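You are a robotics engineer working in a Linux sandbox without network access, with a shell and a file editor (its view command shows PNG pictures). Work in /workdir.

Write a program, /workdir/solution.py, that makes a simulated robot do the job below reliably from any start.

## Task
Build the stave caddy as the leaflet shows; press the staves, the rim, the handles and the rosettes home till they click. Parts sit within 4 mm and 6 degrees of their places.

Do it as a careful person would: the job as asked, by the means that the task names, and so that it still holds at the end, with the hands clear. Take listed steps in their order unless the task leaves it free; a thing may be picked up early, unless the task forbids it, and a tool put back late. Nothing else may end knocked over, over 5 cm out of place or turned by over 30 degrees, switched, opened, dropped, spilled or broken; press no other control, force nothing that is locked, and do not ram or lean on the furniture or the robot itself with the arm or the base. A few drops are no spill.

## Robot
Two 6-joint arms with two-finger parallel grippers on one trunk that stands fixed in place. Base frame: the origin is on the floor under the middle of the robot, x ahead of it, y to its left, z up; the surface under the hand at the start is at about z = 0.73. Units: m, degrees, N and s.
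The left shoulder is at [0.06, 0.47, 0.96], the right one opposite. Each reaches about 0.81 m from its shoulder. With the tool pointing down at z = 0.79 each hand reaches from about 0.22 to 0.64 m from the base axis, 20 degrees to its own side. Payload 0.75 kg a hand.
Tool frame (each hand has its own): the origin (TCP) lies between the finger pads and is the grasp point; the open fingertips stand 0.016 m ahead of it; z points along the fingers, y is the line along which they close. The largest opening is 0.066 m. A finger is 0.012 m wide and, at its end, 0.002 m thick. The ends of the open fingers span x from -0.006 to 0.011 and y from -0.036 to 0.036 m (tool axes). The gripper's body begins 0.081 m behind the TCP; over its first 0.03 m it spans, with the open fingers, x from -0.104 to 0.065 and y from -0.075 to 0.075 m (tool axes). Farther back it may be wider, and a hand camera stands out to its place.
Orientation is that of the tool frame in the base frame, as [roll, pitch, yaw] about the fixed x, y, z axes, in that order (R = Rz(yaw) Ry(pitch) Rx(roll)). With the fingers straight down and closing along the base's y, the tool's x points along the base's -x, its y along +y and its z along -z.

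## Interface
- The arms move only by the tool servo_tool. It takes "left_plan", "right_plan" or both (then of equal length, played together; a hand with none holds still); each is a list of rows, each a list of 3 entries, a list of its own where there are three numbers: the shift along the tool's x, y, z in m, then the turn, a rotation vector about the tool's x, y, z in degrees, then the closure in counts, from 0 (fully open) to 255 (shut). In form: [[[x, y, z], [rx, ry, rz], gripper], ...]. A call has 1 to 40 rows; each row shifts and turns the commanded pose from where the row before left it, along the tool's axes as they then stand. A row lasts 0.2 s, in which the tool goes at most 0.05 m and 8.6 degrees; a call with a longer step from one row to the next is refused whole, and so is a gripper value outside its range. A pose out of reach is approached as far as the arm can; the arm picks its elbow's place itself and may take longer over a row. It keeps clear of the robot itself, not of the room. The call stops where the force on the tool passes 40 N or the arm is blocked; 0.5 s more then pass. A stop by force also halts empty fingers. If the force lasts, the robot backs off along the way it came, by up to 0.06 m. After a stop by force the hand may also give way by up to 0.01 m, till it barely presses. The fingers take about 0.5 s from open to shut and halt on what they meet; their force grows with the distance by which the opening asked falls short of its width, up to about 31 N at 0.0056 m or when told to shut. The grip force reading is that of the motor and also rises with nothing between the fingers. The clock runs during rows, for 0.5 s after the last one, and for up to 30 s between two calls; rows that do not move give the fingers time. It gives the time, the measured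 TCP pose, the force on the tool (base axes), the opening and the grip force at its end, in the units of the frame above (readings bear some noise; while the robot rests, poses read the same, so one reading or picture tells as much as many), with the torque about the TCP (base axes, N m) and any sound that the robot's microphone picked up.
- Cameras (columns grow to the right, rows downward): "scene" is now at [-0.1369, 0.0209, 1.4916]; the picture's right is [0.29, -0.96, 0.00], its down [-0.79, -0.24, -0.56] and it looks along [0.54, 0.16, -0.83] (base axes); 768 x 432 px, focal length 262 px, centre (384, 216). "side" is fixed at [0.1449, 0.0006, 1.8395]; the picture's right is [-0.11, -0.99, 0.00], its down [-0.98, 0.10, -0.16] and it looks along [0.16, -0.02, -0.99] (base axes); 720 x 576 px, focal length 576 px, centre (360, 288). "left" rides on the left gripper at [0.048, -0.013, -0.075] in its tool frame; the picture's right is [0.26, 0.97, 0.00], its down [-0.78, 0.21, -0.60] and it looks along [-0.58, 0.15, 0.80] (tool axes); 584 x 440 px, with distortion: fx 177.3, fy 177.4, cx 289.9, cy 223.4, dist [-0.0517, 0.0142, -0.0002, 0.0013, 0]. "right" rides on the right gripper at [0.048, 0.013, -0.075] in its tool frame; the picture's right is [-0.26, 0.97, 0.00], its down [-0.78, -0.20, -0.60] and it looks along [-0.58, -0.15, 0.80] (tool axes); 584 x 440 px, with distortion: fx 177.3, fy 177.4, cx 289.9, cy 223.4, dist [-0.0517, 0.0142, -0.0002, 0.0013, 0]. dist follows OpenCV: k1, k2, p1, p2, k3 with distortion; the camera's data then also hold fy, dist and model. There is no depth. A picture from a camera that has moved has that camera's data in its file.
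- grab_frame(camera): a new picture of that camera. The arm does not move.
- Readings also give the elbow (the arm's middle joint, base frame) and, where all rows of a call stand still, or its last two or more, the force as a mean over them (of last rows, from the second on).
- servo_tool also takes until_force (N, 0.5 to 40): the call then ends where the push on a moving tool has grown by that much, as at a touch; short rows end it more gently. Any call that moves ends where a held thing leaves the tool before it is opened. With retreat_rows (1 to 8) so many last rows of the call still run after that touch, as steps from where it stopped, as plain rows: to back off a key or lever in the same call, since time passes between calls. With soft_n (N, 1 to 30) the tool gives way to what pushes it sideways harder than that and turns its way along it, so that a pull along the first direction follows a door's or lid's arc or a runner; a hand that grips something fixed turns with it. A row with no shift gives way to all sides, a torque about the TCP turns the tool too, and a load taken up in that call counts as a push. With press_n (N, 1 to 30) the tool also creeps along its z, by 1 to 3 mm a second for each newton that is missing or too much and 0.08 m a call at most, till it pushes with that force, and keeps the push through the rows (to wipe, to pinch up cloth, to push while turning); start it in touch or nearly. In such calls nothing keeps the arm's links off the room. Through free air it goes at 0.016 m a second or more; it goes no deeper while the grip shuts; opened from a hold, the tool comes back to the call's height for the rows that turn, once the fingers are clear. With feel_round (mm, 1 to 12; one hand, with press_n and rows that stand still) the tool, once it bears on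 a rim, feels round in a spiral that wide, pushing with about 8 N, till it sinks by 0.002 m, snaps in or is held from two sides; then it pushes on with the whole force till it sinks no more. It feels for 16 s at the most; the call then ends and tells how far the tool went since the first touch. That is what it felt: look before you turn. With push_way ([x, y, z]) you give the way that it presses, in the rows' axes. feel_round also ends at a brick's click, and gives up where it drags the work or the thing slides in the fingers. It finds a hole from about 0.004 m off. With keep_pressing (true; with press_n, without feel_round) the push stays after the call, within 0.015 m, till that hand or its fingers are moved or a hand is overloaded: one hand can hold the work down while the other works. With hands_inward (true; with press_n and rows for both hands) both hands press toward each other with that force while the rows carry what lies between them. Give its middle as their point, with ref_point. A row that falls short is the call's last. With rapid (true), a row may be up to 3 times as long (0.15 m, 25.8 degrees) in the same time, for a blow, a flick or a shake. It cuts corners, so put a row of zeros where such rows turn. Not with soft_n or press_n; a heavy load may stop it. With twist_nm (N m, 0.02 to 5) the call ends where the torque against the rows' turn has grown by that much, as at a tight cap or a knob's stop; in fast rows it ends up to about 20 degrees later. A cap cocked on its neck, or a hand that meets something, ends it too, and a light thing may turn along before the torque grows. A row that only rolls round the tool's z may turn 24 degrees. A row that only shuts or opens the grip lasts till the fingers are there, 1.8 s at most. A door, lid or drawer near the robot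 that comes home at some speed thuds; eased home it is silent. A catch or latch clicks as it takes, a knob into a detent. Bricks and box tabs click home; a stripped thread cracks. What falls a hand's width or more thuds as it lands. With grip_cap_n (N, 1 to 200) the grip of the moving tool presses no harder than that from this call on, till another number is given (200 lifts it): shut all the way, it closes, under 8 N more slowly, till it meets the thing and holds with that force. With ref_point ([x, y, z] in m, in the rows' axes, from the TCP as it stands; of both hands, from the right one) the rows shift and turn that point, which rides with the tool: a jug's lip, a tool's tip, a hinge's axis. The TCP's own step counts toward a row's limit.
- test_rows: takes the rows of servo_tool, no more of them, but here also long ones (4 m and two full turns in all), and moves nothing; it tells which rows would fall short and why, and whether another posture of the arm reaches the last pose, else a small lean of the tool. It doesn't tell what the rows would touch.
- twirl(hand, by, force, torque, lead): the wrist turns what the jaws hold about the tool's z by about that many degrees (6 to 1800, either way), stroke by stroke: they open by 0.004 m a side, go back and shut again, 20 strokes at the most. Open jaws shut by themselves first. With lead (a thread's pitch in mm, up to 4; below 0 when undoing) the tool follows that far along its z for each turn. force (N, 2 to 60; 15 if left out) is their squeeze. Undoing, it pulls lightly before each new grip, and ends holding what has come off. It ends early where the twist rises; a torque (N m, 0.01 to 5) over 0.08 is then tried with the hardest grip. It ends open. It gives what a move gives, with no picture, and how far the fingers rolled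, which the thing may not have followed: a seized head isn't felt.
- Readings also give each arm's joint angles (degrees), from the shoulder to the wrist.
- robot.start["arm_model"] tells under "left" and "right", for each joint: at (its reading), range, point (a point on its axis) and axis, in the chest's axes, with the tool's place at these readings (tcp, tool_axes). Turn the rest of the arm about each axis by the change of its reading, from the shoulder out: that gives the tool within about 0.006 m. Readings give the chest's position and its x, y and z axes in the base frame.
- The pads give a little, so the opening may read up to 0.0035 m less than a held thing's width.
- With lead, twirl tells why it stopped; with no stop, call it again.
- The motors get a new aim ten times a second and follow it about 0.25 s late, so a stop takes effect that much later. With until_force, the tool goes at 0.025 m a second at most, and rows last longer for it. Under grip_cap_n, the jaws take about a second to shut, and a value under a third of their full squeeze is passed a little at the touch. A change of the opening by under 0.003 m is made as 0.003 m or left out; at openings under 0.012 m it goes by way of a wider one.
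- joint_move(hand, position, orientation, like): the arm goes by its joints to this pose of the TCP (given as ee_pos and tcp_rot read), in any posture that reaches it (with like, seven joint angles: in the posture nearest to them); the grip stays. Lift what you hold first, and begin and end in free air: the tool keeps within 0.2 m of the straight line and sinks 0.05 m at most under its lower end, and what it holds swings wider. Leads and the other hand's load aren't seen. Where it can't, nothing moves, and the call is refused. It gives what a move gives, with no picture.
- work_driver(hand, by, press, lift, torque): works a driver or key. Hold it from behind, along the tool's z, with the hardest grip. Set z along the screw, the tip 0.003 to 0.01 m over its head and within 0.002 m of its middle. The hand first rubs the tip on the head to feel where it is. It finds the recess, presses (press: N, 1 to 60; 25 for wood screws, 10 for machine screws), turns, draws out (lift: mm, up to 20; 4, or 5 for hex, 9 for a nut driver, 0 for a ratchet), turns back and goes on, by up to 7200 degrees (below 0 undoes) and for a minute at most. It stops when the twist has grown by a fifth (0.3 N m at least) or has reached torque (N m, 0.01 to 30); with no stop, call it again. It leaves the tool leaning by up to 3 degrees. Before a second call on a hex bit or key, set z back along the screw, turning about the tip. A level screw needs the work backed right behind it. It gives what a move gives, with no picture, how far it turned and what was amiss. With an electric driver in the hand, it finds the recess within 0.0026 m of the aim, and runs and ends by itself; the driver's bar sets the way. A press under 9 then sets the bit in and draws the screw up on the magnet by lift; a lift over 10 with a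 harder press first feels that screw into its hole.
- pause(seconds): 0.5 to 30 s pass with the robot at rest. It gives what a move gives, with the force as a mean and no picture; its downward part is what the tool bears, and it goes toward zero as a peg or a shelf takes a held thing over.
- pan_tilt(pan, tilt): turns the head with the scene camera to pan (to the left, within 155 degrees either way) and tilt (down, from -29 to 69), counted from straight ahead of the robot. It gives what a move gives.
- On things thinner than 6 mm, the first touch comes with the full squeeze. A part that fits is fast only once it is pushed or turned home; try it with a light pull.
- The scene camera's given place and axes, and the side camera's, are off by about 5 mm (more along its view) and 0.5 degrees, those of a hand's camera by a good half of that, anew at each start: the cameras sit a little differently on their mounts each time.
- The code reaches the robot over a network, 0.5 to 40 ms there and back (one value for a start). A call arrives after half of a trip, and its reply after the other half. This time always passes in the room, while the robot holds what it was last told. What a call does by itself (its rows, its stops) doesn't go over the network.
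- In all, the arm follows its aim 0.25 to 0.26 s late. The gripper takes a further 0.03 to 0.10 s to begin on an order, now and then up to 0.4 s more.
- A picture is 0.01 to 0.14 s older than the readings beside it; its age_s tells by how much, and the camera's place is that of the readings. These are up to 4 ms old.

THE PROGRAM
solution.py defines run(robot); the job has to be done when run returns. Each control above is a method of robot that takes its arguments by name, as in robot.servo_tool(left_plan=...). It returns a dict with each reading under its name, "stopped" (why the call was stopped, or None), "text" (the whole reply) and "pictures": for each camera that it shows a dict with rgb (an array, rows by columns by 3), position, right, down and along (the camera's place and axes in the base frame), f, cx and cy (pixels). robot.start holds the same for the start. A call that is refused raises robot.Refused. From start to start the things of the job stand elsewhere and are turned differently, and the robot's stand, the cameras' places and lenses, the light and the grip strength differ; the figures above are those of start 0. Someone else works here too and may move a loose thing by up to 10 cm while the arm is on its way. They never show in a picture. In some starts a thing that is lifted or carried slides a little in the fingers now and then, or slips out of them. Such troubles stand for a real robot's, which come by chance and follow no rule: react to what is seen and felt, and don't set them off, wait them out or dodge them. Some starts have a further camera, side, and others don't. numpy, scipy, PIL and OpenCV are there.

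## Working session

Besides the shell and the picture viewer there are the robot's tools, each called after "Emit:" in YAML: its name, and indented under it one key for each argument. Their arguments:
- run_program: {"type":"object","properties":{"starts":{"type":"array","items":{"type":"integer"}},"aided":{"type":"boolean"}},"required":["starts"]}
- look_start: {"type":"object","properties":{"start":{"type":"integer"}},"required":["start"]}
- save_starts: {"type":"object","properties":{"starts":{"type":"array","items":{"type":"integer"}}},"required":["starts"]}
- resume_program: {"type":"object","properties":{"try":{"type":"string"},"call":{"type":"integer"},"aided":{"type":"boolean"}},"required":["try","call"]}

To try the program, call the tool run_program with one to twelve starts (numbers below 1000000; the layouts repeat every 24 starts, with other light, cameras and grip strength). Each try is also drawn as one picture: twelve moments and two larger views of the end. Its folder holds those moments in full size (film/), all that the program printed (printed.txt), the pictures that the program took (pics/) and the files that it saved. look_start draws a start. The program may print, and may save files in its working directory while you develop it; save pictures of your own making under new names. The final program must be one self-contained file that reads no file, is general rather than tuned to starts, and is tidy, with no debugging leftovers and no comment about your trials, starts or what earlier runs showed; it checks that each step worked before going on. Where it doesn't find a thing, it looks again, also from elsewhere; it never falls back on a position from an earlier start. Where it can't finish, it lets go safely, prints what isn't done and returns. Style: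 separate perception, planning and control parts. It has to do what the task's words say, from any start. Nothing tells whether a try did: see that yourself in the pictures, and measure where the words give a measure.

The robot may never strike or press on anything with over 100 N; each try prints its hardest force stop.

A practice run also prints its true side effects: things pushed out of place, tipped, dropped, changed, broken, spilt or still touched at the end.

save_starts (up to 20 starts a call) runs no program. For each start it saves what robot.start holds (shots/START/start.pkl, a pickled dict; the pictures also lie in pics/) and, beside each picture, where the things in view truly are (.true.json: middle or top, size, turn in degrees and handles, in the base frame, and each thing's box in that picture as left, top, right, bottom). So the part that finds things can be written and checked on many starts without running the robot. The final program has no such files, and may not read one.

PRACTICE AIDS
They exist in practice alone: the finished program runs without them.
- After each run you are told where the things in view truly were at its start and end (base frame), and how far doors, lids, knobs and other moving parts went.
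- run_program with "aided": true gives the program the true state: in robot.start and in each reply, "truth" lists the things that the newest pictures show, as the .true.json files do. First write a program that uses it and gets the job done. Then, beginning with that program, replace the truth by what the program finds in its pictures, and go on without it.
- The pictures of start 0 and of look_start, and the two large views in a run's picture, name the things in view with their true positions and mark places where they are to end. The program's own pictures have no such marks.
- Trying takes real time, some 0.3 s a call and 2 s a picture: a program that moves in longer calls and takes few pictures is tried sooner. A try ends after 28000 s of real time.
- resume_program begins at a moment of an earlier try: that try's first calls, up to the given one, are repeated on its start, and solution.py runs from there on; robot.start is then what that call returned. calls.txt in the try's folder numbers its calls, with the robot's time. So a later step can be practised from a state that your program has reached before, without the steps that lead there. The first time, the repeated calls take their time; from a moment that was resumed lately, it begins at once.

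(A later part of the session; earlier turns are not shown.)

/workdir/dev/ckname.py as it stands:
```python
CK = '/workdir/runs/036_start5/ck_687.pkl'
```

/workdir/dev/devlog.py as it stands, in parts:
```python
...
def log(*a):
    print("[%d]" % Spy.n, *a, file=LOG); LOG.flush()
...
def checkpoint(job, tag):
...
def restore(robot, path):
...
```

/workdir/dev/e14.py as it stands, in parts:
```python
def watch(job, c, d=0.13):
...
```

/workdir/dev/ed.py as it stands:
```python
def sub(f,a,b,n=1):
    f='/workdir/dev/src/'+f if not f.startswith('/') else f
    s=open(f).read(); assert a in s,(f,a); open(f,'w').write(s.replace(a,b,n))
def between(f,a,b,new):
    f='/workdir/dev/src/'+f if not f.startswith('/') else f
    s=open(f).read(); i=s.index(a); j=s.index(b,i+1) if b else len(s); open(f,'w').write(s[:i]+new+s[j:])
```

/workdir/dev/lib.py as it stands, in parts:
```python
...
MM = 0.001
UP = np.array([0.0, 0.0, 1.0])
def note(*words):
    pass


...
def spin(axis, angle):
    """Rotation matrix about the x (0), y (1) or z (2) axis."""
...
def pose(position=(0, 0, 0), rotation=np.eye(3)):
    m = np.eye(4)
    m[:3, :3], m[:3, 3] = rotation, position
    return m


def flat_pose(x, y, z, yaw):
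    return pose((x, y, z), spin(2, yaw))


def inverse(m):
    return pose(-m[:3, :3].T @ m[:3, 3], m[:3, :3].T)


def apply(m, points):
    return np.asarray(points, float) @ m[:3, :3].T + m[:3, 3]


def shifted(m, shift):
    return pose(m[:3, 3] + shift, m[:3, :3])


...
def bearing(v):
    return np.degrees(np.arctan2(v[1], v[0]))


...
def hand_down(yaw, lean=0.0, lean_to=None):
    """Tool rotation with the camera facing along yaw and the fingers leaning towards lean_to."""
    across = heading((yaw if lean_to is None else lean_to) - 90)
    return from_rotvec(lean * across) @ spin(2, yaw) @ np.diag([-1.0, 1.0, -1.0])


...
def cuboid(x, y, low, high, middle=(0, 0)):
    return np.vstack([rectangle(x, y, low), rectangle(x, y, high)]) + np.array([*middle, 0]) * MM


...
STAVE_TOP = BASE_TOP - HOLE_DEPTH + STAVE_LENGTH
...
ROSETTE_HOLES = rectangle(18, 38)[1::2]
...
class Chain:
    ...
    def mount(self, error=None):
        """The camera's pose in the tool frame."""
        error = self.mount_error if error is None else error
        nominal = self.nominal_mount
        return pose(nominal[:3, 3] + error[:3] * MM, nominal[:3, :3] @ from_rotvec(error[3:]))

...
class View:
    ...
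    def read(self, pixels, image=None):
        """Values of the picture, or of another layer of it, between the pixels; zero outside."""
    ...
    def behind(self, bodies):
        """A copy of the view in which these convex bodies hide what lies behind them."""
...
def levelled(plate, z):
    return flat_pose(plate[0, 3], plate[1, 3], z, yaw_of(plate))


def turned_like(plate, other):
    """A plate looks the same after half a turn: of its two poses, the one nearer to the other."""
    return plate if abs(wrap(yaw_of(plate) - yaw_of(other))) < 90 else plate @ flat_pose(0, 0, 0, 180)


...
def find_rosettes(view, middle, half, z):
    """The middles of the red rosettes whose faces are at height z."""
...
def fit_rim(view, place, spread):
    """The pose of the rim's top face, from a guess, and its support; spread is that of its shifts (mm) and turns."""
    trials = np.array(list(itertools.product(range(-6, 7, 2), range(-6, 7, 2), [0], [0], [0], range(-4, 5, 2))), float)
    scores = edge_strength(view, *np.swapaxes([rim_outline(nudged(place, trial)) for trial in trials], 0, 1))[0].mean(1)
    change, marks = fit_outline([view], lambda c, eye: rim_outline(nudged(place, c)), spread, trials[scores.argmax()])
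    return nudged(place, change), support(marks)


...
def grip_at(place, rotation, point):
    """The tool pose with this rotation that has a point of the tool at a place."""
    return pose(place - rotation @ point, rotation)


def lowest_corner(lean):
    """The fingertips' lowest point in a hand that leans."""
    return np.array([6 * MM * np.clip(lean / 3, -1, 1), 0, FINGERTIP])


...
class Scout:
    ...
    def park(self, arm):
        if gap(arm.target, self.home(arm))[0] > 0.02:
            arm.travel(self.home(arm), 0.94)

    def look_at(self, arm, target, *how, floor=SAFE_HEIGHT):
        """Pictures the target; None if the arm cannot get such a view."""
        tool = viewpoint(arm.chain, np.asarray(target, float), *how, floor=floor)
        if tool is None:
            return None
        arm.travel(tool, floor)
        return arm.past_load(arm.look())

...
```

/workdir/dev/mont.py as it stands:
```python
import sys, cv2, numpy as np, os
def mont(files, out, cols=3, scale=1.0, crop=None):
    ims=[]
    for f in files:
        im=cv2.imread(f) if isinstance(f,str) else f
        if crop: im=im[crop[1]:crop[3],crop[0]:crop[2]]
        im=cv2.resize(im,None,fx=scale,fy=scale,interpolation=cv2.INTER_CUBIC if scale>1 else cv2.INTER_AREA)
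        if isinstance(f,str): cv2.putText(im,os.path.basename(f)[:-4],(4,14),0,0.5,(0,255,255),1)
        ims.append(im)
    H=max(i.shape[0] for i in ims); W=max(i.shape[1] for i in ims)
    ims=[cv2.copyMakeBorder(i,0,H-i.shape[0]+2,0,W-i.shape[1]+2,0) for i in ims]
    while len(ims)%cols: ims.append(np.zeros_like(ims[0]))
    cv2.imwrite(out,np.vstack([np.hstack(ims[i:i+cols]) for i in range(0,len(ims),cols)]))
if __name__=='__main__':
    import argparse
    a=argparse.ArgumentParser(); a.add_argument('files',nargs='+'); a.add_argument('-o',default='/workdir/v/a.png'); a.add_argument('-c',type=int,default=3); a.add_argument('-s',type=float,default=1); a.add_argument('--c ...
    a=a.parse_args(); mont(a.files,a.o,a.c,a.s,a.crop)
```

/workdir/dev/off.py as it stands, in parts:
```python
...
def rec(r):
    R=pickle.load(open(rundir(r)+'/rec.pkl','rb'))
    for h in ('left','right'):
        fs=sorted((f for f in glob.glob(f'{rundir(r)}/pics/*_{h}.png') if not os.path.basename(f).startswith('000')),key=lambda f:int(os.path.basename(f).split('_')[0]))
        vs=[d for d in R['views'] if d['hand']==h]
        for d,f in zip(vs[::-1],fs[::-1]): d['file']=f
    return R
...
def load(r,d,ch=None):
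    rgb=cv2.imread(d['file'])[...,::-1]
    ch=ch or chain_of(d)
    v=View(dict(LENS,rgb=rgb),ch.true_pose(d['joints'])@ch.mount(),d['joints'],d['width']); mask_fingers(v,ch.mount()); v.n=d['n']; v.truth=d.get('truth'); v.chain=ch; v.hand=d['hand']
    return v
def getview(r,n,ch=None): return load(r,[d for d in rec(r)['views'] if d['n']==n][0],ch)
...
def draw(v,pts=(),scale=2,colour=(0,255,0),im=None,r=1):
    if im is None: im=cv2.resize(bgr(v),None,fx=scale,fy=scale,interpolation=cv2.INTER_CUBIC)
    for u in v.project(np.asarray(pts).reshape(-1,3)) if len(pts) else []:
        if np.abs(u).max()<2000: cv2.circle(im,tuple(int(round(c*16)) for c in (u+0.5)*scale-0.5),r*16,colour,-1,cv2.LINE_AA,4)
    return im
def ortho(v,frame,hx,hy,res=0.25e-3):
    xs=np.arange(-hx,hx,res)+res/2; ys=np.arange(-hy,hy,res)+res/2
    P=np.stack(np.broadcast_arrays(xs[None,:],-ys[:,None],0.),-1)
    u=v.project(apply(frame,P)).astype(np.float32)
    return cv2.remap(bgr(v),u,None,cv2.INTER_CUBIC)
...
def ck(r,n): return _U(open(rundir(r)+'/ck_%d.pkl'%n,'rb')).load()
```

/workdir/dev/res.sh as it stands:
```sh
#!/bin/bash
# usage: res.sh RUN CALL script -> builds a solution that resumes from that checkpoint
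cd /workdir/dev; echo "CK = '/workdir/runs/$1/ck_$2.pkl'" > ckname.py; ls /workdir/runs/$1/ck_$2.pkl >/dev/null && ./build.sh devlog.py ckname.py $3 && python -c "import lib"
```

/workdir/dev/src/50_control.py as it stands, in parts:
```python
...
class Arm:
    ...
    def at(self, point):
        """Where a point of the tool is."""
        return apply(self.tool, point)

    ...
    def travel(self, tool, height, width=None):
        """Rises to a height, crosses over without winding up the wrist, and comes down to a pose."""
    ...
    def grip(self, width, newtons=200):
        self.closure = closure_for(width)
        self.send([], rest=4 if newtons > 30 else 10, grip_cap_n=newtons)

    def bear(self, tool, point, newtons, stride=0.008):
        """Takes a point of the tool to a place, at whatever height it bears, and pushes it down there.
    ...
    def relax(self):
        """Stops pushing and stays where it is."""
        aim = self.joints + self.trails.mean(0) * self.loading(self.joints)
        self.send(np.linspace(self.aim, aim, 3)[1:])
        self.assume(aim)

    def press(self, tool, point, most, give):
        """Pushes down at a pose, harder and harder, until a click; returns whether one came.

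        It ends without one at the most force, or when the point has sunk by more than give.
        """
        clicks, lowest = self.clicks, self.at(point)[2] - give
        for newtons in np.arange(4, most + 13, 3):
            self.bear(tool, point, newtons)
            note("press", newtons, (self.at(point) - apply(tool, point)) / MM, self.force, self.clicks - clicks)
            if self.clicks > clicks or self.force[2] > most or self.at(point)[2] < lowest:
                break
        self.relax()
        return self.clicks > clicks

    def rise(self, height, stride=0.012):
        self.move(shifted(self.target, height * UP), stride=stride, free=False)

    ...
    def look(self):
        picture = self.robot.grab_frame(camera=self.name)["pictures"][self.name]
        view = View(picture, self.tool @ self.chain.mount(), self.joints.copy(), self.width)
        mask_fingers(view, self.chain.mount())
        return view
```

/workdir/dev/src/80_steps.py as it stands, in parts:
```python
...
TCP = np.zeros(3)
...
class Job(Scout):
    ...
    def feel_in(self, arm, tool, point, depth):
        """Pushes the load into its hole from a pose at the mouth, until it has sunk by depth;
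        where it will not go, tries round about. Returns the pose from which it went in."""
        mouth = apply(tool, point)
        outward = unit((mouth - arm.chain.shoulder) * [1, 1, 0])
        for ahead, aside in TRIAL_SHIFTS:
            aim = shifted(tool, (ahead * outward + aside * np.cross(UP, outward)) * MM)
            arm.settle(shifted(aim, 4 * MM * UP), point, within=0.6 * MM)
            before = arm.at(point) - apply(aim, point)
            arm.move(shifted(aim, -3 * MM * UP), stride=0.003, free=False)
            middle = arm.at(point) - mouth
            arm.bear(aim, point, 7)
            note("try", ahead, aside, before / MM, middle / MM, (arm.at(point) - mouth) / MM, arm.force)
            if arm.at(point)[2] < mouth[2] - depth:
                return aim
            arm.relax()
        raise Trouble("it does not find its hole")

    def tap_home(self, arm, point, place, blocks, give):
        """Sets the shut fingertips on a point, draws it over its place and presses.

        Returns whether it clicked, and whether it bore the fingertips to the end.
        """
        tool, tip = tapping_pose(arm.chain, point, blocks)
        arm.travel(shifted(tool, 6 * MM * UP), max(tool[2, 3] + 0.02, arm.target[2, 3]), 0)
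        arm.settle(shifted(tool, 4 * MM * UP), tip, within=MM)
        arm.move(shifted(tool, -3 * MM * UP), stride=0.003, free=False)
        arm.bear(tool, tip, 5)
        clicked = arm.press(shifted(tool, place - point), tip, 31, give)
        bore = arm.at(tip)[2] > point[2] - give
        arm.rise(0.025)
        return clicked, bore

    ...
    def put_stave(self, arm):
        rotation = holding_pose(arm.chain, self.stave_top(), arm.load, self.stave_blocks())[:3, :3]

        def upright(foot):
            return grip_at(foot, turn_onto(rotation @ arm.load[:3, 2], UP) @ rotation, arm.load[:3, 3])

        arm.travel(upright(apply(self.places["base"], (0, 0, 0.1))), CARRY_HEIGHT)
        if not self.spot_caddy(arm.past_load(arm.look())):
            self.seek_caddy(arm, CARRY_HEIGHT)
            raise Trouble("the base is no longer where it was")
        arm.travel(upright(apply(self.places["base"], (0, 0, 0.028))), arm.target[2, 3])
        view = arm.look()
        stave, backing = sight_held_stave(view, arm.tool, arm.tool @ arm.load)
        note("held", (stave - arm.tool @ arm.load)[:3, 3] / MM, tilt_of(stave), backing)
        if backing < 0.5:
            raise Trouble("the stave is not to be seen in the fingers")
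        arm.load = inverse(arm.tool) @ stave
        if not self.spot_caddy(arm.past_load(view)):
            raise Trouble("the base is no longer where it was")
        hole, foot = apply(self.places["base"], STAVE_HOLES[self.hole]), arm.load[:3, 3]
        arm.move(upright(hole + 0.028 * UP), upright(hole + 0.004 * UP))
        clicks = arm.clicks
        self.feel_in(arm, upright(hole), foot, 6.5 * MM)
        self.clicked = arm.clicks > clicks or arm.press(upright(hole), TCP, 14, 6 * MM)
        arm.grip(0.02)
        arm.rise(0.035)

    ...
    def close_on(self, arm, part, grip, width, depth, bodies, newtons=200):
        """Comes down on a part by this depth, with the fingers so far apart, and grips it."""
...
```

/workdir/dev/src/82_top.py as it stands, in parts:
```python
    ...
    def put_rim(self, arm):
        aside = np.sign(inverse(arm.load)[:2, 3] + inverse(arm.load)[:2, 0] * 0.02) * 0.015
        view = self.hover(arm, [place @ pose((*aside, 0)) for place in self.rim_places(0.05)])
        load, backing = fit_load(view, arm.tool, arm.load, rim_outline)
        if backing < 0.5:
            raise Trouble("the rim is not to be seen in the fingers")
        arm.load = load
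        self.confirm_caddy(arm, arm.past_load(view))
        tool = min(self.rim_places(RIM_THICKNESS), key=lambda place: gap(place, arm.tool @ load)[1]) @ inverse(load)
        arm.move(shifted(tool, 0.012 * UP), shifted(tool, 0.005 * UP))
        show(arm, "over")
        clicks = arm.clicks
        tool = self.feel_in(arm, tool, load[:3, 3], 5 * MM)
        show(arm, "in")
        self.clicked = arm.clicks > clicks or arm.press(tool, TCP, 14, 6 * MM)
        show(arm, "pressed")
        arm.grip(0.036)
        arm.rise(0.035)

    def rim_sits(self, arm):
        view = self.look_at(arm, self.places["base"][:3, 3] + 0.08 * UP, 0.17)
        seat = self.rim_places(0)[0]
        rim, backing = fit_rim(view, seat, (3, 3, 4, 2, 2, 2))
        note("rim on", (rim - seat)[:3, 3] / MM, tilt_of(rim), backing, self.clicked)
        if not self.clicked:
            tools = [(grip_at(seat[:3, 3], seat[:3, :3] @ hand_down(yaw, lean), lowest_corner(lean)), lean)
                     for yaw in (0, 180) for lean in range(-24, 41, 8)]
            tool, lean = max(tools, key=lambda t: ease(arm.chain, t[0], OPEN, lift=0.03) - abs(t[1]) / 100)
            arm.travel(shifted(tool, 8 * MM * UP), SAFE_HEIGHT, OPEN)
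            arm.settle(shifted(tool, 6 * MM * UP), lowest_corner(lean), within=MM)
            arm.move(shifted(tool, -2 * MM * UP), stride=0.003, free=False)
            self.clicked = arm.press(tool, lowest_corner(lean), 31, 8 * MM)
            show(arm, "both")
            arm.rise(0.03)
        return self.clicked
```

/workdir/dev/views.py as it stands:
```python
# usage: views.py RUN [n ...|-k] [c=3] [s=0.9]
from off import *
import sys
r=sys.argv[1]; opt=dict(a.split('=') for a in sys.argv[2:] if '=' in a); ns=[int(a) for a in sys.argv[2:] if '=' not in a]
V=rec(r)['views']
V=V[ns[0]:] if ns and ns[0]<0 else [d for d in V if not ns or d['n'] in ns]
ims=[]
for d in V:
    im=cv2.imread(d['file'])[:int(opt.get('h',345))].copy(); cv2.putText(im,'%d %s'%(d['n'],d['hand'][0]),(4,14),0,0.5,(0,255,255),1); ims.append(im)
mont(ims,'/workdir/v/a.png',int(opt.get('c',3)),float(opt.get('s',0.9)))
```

View /workdir/v/a.png

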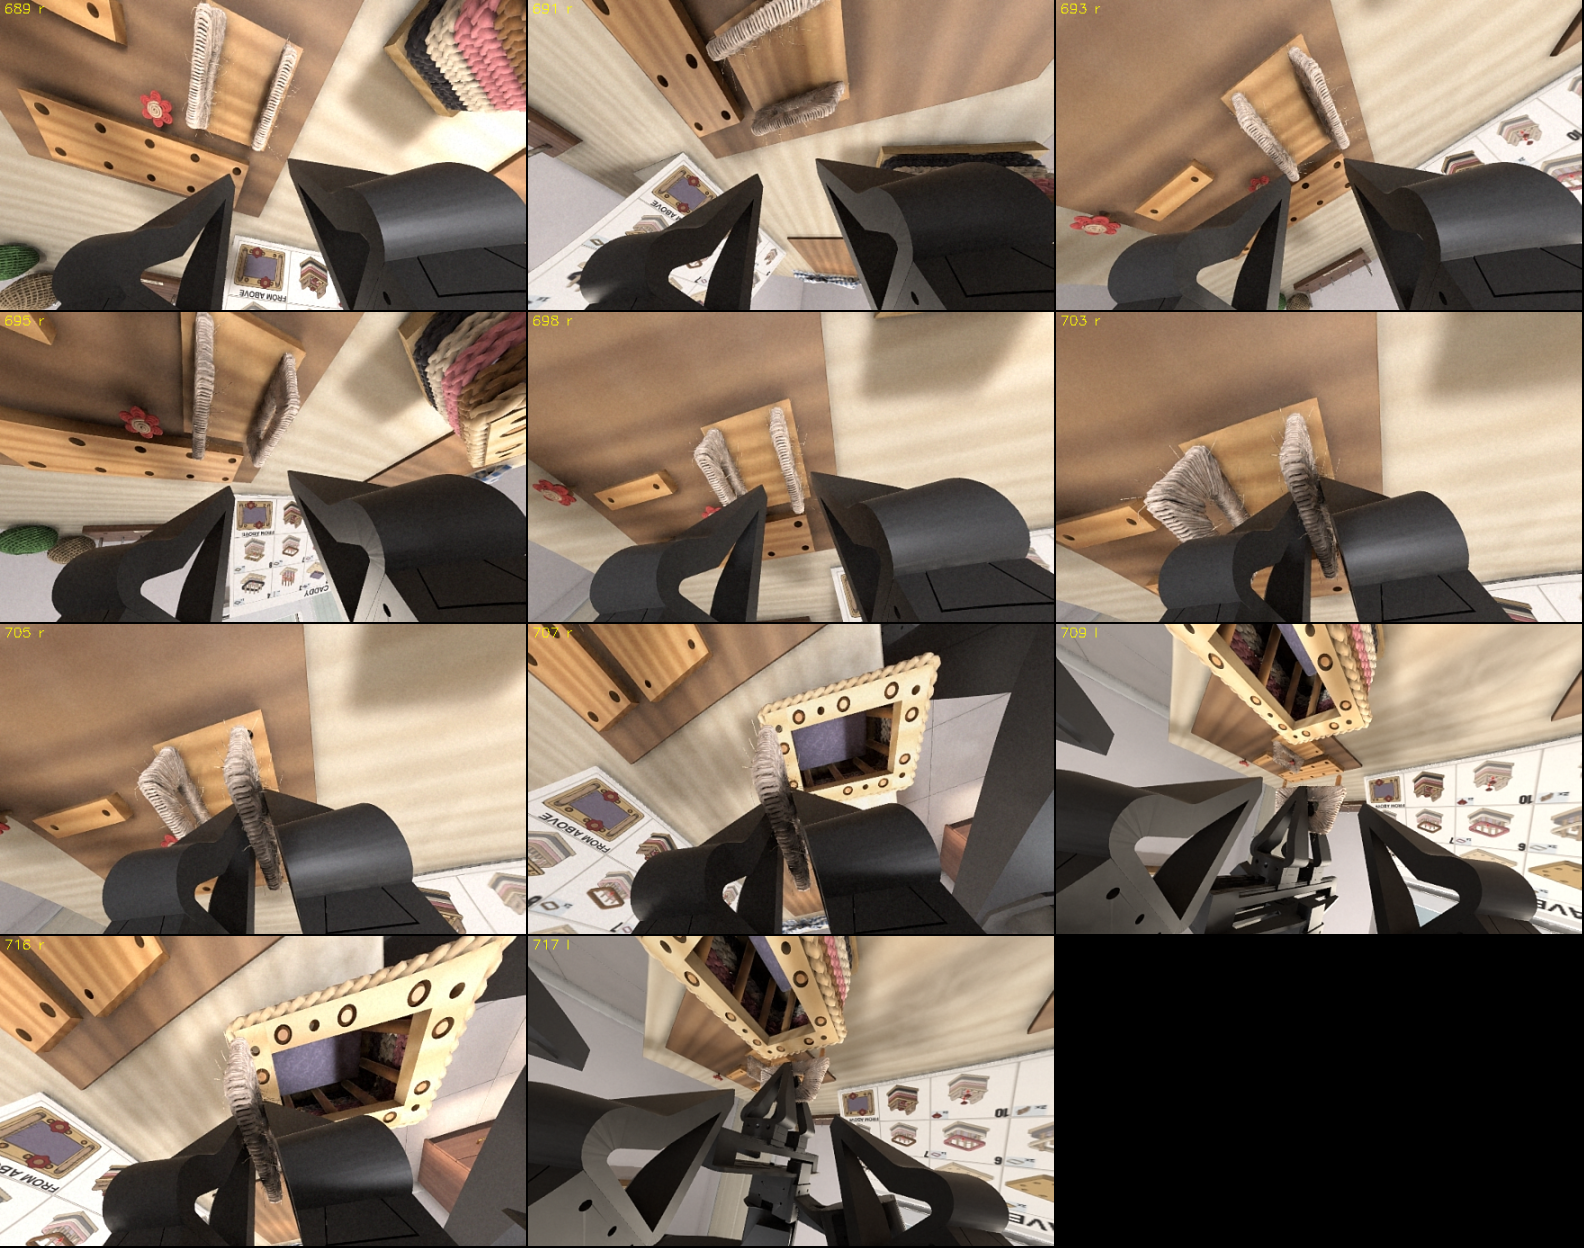

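```bash
cd /workdir/dev; python -c "
from off import *
job=ck('037_start5',717); R=rec('037_start5')
def tool(n): v=getview('037_start5',n); return v.camera@inverse(v.chain.mount())
ims=[]
def side(v,H):
    im=ortho(v,H@pose((0,0,0.015),spin(0,90)),0.06,0.04,0.24e-3)
    for x in (-34,0,34):
        for z in (-10,0,10,20,30,40): cv2.circle(im,(int((x+60)/0.24),int((55-z)/0.24)),2,(0,255,0),-1)
    return im
for n,m in ((709,707),(717,716)):
    v=getview('037_start5',n); H=tool(m)@job.right.load; ims.append(side(v,H)); print(apply(inverse(H),v.eye)*1000)
ims.append(side(getview('037_start5',691),job.H)); print(apply(inverse(job.H),getview('037_start5',691).eye)*1000)
for n in (703,707,716):
    v=getview('037_start5',n); H=tool(n)@job.right.load
    P=[(x,0,z) for x,z in ((34,-10),(34,0),(43,0),(43,5),(35,43),(0,43),(-35,43),(-43,0))]
    im=draw(v,apply(H,np.array(P)*MM),3); ims.append(im[280:950,560:1060][::2,::2] if 0 else im[280:613,560:1060])
mont(ims,'/workdir/v/a.png',3,1)
print(job.right.load)
"
```

```text
[ 98.77 118.9   59.54]
[ 98.93 125.88 106.01]
[-46.19 -46.87 166.34]
[[-1.    0.    0.   -0.  ]
 [ 0.    1.    0.    0.  ]
 [ 0.    0.   -1.    0.02]
 [ 0.    0.    0.    1.  ]]
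```

View /workdir/v/a.png

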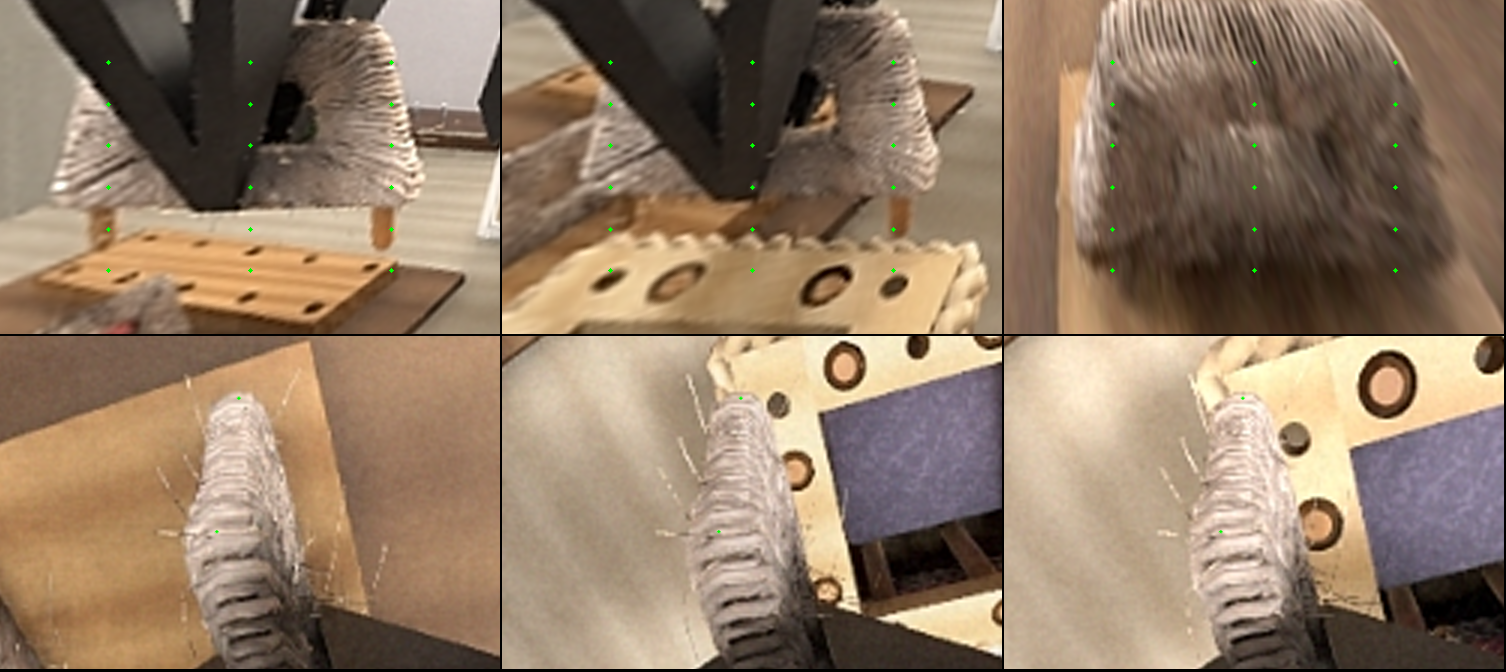

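```bash
cd /workdir/runs; grep -H ">>.*left the tool" */log.txt | cut -c1-90; for d in 01[89]* 02[01]*; do echo $d $(grep -c "held \[" $d/log.txt) $(tail -1 $d/calls.txt); done; grep -H "held \[" 02[01]*/log.txt | awk '{ $1=$1; print }' | sed 's/_start/ /; s/.log.txt//' | awk -F'[][]' '{split($4,a," "); if (a[1]*a[1]+a[2]*a[2]>16 || a[3]*a[3]>9) print}'
```

```text
013_start0/log.txt:[88]    >> stopped in row 3 (right hand): the held thing left the tool;
015_start0/log.txt:[76]    >> stopped in row 1 (right hand): the held thing left the tool;
018_start0/log.txt:[101]    >> stopped in row 20 (right hand): the held thing left the too
020_start0/log.txt:[249]    >> stopped in row 6 (right hand): the held thing left the tool
026_start9/log.txt:[493]    >> stopped in row 4 (left hand): the held thing left the tool;
027_start9/log.txt:[494]    >> stopped in row 2 (left hand): the held thing left the tool;
030_start9/log.txt:[507]    >> stopped in row 5 (left hand): the held thing left the tool;
030_start9/log.txt:[572]    >> stopped in row 4 (left hand): the held thing left the tool;
031_start23/log.txt:[584]    >> stopped in row 6 (left hand): the held thing left the tool
032_start23/log.txt:[685]    >> stopped in row 4 (right hand): the held thing left the too
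035_start11/log.txt:[591]    >> stopped in row 17 (left hand): the held thing left the too
018_start0 0 101 170.1 s servo_tool
018_start23 0 122 197.3 s grab_frame
019_start0 10 469 809.5 s grab_frame
019_start23 8 430 703.1 s servo_tool
020_start0 9 584 950.9 s grab_frame
020_start23 0 295 309.9 s grab_frame
021_start23 10 531 873.2 s servo_tool
021_start9 10 450 750.4 s servo_tool
021 23:[371] held [ 1.71 3.08 -3.14] 0.331 0.84
021 23:[459] held [ 2.26 3.23 -3.83] 0.319 0.897
021 9:[268] held [ 1.98 3.68 -1.21] 0.693 0.916
```

```bash
cd /workdir/dev; python -c "
from off import *
for r,n in (('013_start0',88),('015_start0',76),('018_start0',101),('020_start0',249)):
    try: R=rec(r)
    except Exception as e: print(r,e); continue
    print(r)
    for c in R['calls']:
        x=c[3]
        if 'time_s' in x and n-4<=c[0]<=n+1: print('  ',c[0],x['time_s'],x['right_ee_pos'],x['right_width'],x['right_finger_force'],x.get('heard'),(x['stopped'] or '')[:20])
"; grep -E "held|TROUBLE" ../runs/019_start0/log.txt ../runs/020_start0/log.txt | cut -c9-110 | head -40
```

```text
013_start0
   84 131.8 [0.3807, 0.0519, 0.8226] 0.0075 30.7 None 
   85 133.7 [0.3818, 0.0535, 0.8186] 0.0076 30.5 snap 
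   86 135.7 [0.3804, 0.0505, 0.808] 0.0076 31.0 None 
   87 137.6 [0.3776, 0.0461, 0.7889] 0.0074 31.2 None 
   88 138.6 [0.3702, 0.0332, 0.7615] 0.0 24.3 None stopped in row 3 (ri
015_start0
   72 119.2 [0.3639, 0.0467, 0.7643] 0.0548 0.2 None 
   73 121.0 [0.3642, 0.0482, 0.7651] 0.0548 0.0 None 
   74 122.7 [0.3627, 0.0474, 0.7563] 0.0546 0.0 None 
   75 124.5 [0.3618, 0.0459, 0.7563] 0.0547 0.0 None 
   76 125.8 [0.3641, 0.0453, 0.76] 0.0456 1.1 None stopped in row 1 (ri
018_start0
   97 162.7 [0.4206, 0.0493, 0.9408] 0.0569 30.3 None 
   99 165.3 [0.4613, -0.1162, 0.9533] 0.0569 30.0 None 
   101 170.1 [0.315, -0.0156, 0.7749] 0.0523 0.2 None stopped in row 20 (r
020_start0
   245 387.5 [0.4773, -0.2215, 0.8248] 0.0075 31.0 None 
   246 389.4 [0.478, -0.2217, 0.8487] 0.0075 30.8 None 
   247 393.2 [0.3078, -0.0187, 0.9324] 0.0075 31.5 None 
   249 394.8 [0.3073, -0.0183, 0.8768] 0.0 24.3 None stopped in row 6 (ri
   250 396.4 [0.308, -0.0176, 0.8775] 0.0 24.1 None 
019_start0/log.txt:[54] TROUBLE the base is no longer where it was
019_start0/log.txt:[60] TROUBLE the base is no longer where it was
019_start0/log.txt:[66] TROUBLE the base is no longer where it was
019_start0/log.txt:[72] TROUBLE the base is no longer where it was
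019_start0/log.txt:[78] TROUBLE the base is no longer where it was
019_start0/log.txt:[84] TROUBLE the base is no longer where it was
019_start0/log.txt:[90] TROUBLE the base is no longer where it was
019_start0/log.txt:[96] TROUBLE the base is no longer where it was
019_start0/log.txt:[135] held [-0.1   1.74  0.71] 0.24 0.9
019_start0/log.txt:[161] held [ 0.01  0.75 -0.29] 0.129 0.865
019_start0/log.txt:[187] held [0.8  0.78 0.17] 0.885 0.776
019_start0/log.txt:[211] held [ 0.42 -0.58  0.46] 0.468 0.872
019_start0/log.txt:[257] held [ 0.64 -0.74  1.23] 0.295 0.733
019_start0/log.txt:[298] held [0.62 0.41 0.29] 0.177 0.849
019_start0/log.txt:[328] held [-0.09 -0.36  0.  ] 0.337 0.864
019_start0/log.txt:[358] held [ 0.14  0.91 -0.85] 0.318 0.9
019_start0/log.txt:[383] held [1.02 1.77 0.09] 0.874 0.933
019_start0/log.txt:[428] held [-0.72  0.53  0.67] 0.558 0.93
019_start0/log.txt:[439] TROUBLE no stave is left
019_start0/log.txt:[444] TROUBLE no stave is left
019_start0/log.txt:[449] TROUBLE no stave is left
019_start0/log.txt:[454] TROUBLE no stave is left
019_start0/log.txt:[459] TROUBLE no stave is left
019_start0/log.txt:[464] TROUBLE no stave is left
020_start0/log.txt:[139] TROUBLE the pad is not to be seen
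020_start0/log.txt:[192] TROUBLE the pad is not to be seen
020_start0/log.txt:[206] held [ 1.83  1.69 -0.43] 1.147 0.933
020_start0/log.txt:[249]    >> stopped in row 6 (right hand): the held thing left the tool; the comman
020_start0/log.txt:[249] TROUBLE the right arm was stopped: stopped in row 6 (right hand): the held th
020_start0/log.txt:[268] held [-0.72 -0.11 -0.67] 0.873 0.928
020_start0/log.txt:[295] held [-0.57 -0.07 -0.65] 1.193 0.9
020_start0/log.txt:[335] held [-0.81  1.22 -0.4 ] 1.106 0.933
020_start0/log.txt:[391] held [-0.67  0.75 -1.12] 1.157 0.888
020_start0/log.txt:[437] held [ 0.1  -0.61  0.18] 0.784 0.888
020_start0/log.txt:[468] held [0.3  0.86 0.07] 0.255 0.866
020_start0/log.txt:[514] held [-0.83 -1.14 -0.07] 1.279 0.9
020_start0/log.txt:[539] held [-0.69  0.39  0.66] 1.052 0.824
020_start0/log.txt:[554] TROUBLE no stave is left
020_start0/log.txt:[559] TROUBLE no stave is left
020_start0/log.txt:[564] TROUBLE no stave is left
```

```bash
cd /workdir/dev; python - <<'EOF'
from ed import *
sub('80_steps.py','''            arm.bear(aim, point, 7)
            note("try", ahead, aside, before / MM, middle / MM, (arm.at(point) - mouth) / MM, arm.force)
            if arm.at(point)[2] < mouth[2] - depth:
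                return aim
            arm.relax()
''','''            clicked = arm.press(aim, point, 6, mouth[2] - depth)
            note("try", ahead, aside, before / MM, middle / MM, (arm.at(point) - mouth) / MM, arm.force)
            if clicked or arm.at(point)[2] < mouth[2] - depth:
                return aim
''')
between('50_control.py','    def press(','    def rise(','''    def press(self, tool, point, most, lowest):
        """Pushes down at a pose, harder and harder, until a click; returns whether one came.

        It ends without one at the most force, or when the point has sunk below the lowest height.
        """
        clicks, pushed = self.clicks, []
        for newtons in np.arange(7, most + 13, 3.5):
            self.bear(tool, point, newtons)
            pushed.append((newtons, *((self.at(point) - apply(tool, point)) / MM).round(1), round(self.force[2], 1)))
            if self.clicks > clicks or self.force[2] > most or self.at(point)[2] < lowest:
                break
        note("press", len(pushed), np.array(pushed[0]), np.array(pushed[-1]), self.clicks - clicks)
        self.relax()
        return self.clicks > clicks

''')
sub('80_steps.py','tip, 31, give)','tip, 31, point[2] - give)')
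sub('80_steps.py','arm.press(upright(hole), TCP, 14, 6 * MM)','arm.press(upright(hole), foot, 16, hole[2] - 0.018)')
sub('82_top.py','arm.press(tool, TCP, 14, 6 * MM)','arm.press(tool, TCP, 16, tool[2, 3] - 0.018)')
sub('82_top.py','31, 8 * MM)','31, STAVE_TOP - 6 * MM)')
EOF
cat > e15.py <<'EOF'
exec(open('/workdir/dev/e14.py').read().split('@guarded')[0])
@guarded
def run(robot):
    job = restore(robot, CK); arm = job.right
    arm.load = arm.load @ pose((0, 0, 0.0045))
    v = arm.look()
    rim, s = fit_rim(v.behind([apply(arm.tool @ arm.load, cuboid(46, 8, 0, 46))]), levelled(job.places["base"], STAVE_TOP), (3, 3, 2, 0.5, 0.5, 2))
    log("rim", (rim - job.places["base"])[:3, 3] / MM, s)
    seat = turned_like(max((levelled(rim, STAVE_TOP) @ flat_pose(x, 0, 0, 90) for x in (0.054, -0.054)), key=lambda p: p[0, 3]), job.seat)
    tool = shifted(seat, 0.010 * UP) @ inverse(arm.load)
    clicks = arm.clicks
    tool = job.feel_in(arm, tool, arm.load[:3, 3], 5 * MM)
    arm.look(); job.left.look()
    if arm.clicks == clicks: arm.press(tool, arm.load[:3, 3], 22, STAVE_TOP - 0.006)
    arm.look(); job.left.look()
    arm.grip(0.026); arm.rise(0.055); job.left.look(); job.park(job.left)
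    job.look_at(arm, job.places["base"][:3, 3] + 0.09 * UP, 0.17, floor=0.92)
    arm.closure = 0
    rack = job.places["rack"]
    v = job.look_at(arm, apply(rack, (-0.103, 0.08, 0.01)), 0.16)
    log(job.rosettes)
    face = min(job.rosettes, key=lambda f: f[1])
    v = job.look_at(arm, face, 0.14, floor=0.8); face = find_rosettes(v, face[:2], 0.05, face[2])[0]
    job.look_at(arm, face, 0.14, 40, 35, floor=0.79)
    tool = grip_at(face - 0.008 * UP, hand_down(bearing(face - arm.chain.shoulder)), lowest_corner(0))
    arm.travel(shifted(tool, 0.03 * UP), 0.82, 0.05); arm.look()
    job.close_on(arm, pose(face), inverse(pose(face)) @ tool, 0.05, 0.014, [])
    arm.look(); arm.rise(0.03); arm.look()
    P = apply(levelled(job.places["base"], STAVE_TOP), ROSETTE_HOLES); P = P[P[:, 1].argmax()]
    arm.travel(pose(P + 0.055 * UP, hand_down(bearing(P - arm.chain.shoulder))), 0.93); arm.look()
    watch(job, P + 0.04 * UP)
    checkpoint(job, "rosette held")
EOF
./res.sh 037_start5 717 e15.py
```

```text
(no output)
```

Emit:
resume_program:
  try: "037_start5"
  call: 717
  aided: true

```text
start 5: the program ran to its end; ended at 1273 s after 58 calls; force stops 0; side effects: sb rose1 is still touched; picture: runs/038_start5/film.png
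truly, at the start (base frame, m): drilled caddy base middle [0.561, -0.003, 0.739], turned -110.0 degrees; lining pad middle [0.371, -0.382, 0.745], turned -24.0 degrees; plaited band middle [0.579, 0.173, 0.747], turned 85.0 degrees; plaited band middle [0.395, 0.389, 0.747], turned -89.0 degrees; plaited band middle [0.546, 0.363, 0.747], turned -111.0 degrees; plaited band middle [0.376, 0.197, 0.747], turned -136.0 degrees; wooden stave middle [0.575, -0.175, 0.786], turned -90.0 degrees; wooden stave middle [0.575, -0.225, 0.786], turned -90.0 degrees; wooden stave middle [0.575, -0.275, 0.786], turned -90.0 degrees; wooden stave middle [0.575, -0.325, 0.786], turned -90.0 degrees; wooden stave middle [0.575, -0.375, 0.786], turned -90.0 degrees; wooden stave middle [0.62, -0.175, 0.786], turned -90.0 degrees; wooden stave middle [0.62, -0.225, 0.786], turned -90.0 degrees; wooden stave middle [0.62, -0.275, 0.786], turned -90.0 degrees; wooden stave middle [0.62, -0.325, 0.786], turned -90.0 degrees; wooden stave middle [0.62, -0.375, 0.786], turned -90.0 degrees
truly, at the end (base frame, m): drilled caddy base middle [0.362, -0.018, 0.739], turned 169.0 degrees; lining pad middle [0.362, -0.017, 0.755], turned -11.0 degrees; plaited band middle [0.363, -0.019, 0.757], turned -11.0 degrees; plaited band middle [0.363, -0.018, 0.775], turned -12.0 degrees; plaited band middle [0.361, -0.019, 0.793], turned 168.0 degrees; plaited band middle [0.361, -0.019, 0.811], turned 168.0 degrees; wooden stave middle [0.405, 0.012, 0.784], turned -64.0 degrees; wooden stave middle [0.419, -0.011, 0.784], turned -29.0 degrees; wooden stave middle [0.37, 0.019, 0.784], turned -49.0 degrees; wooden stave middle [0.335, 0.026, 0.784], turned -45.0 degrees; wooden stave middle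 [0.412, -0.047, 0.784], turned -56.0 degrees; wooden stave middle [0.313, 0.01, 0.784], turned -50.0 degrees; wooden stave middle [0.39, -0.063, 0.784], turned -56.0 degrees; wooden stave middle [0.355, -0.056, 0.784], turned -49.0 degrees; wooden stave middle [0.306, -0.026, 0.784], turned -44.0 degrees; wooden stave middle [0.32, -0.049, 0.784], turned -22.0 degrees
, line 1184, in send
    raise Trouble("the %s arm fell short" % self.name)
<run_path>.Trouble: the left arm fell short
```

```bash
cd /workdir/runs/038_start5; cut -c1-200 log.txt; cd /workdir/dev; python views.py 038_start5 -12 s=0.8 c=4 h=300
```

```text
[718] rim [-0.54 -0.83 84.4 ] 0.9015151515151515
[727] press 3 [ 7.   2.7 -1.1  1.4  3.8] [14.   1.  -2.5  1.5  6.8] 0
[728] try 0 0 [ 3.27 -2.54  4.75] [ 3.49 -0.64  1.63] [ 1.   -2.41  1.51] [5.1 3.6 4.4]
[736] press 2 [ 7.   0.8 -0.4  1.3  2.6] [10.5  0.8 -0.6  1.3  8.6] 0
[737] try -2 0 [ 2.57 -1.51  4.26] [ 1.37 -0.69  1.85] [-0.23 -2.44  2.33] [ 0.2 -3.4  0. ]
[747]    >> heard: snap
[747] press 4 [ 7.   1.4 -0.2  2.3  3. ] [17.5 -1.5 -0.7 -9.3 16.3] 1
[748] try 2 0 [ 0.27 -0.58  3.51] [4.06 3.32 1.86] [-0.23  1.2  -9.31] [ 3.2 -1.3  1. ]
[760] [array([ 0.47, -0.42,  0.76]), array([ 0.47, -0.42,  0.76])]
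[769] closed 0.024 [0.49 0.93 0.01]
[774] observer lean 45 [0.32 0.08 0.93]
[775]    >> left hand out of reach, approached as far as the arm can: row 9 (row 9: the arm would meet the other arm; short by 0.028 m and 5.0 degrees)
[775] Traceback (most recent call last):
  File "solution.py", line 2147, in run
    try: f(robot)
         ~^^^^^^^
  File "solution.py", line 2184, in run
    watch(job, P + 0.04 * UP)
    ~~~~~^^^^^^^^^^^^^^^^^^^^
  File "<string>", line 9, in watch
  File "solution.py", line 1223, in travel
    self.move(start, *over, end, tool)
    ~~~~~~~~~^^^^^^^^^^^^^^^^^^^^^^^^^
  File "solution.py", line 1206, in move
    self.send(self.aims_along(waypoints, stride), rest)
    ~~~~~~~~~^^^^^^^^^^^^^^^^^^^^^^^^^^^^^^^^^^^^^^^^^^
  File "solution.py", line 2105, in send
    try: _send(self, aims, *a, **k)
         ~~~~~^^^^^^^^^^^^^^^^^^^^^
  File "solution.py", line 1184, in send
    raise Trouble("the %s arm fell short" % self.name)
<run_path>.Trouble: the left arm fell short
```

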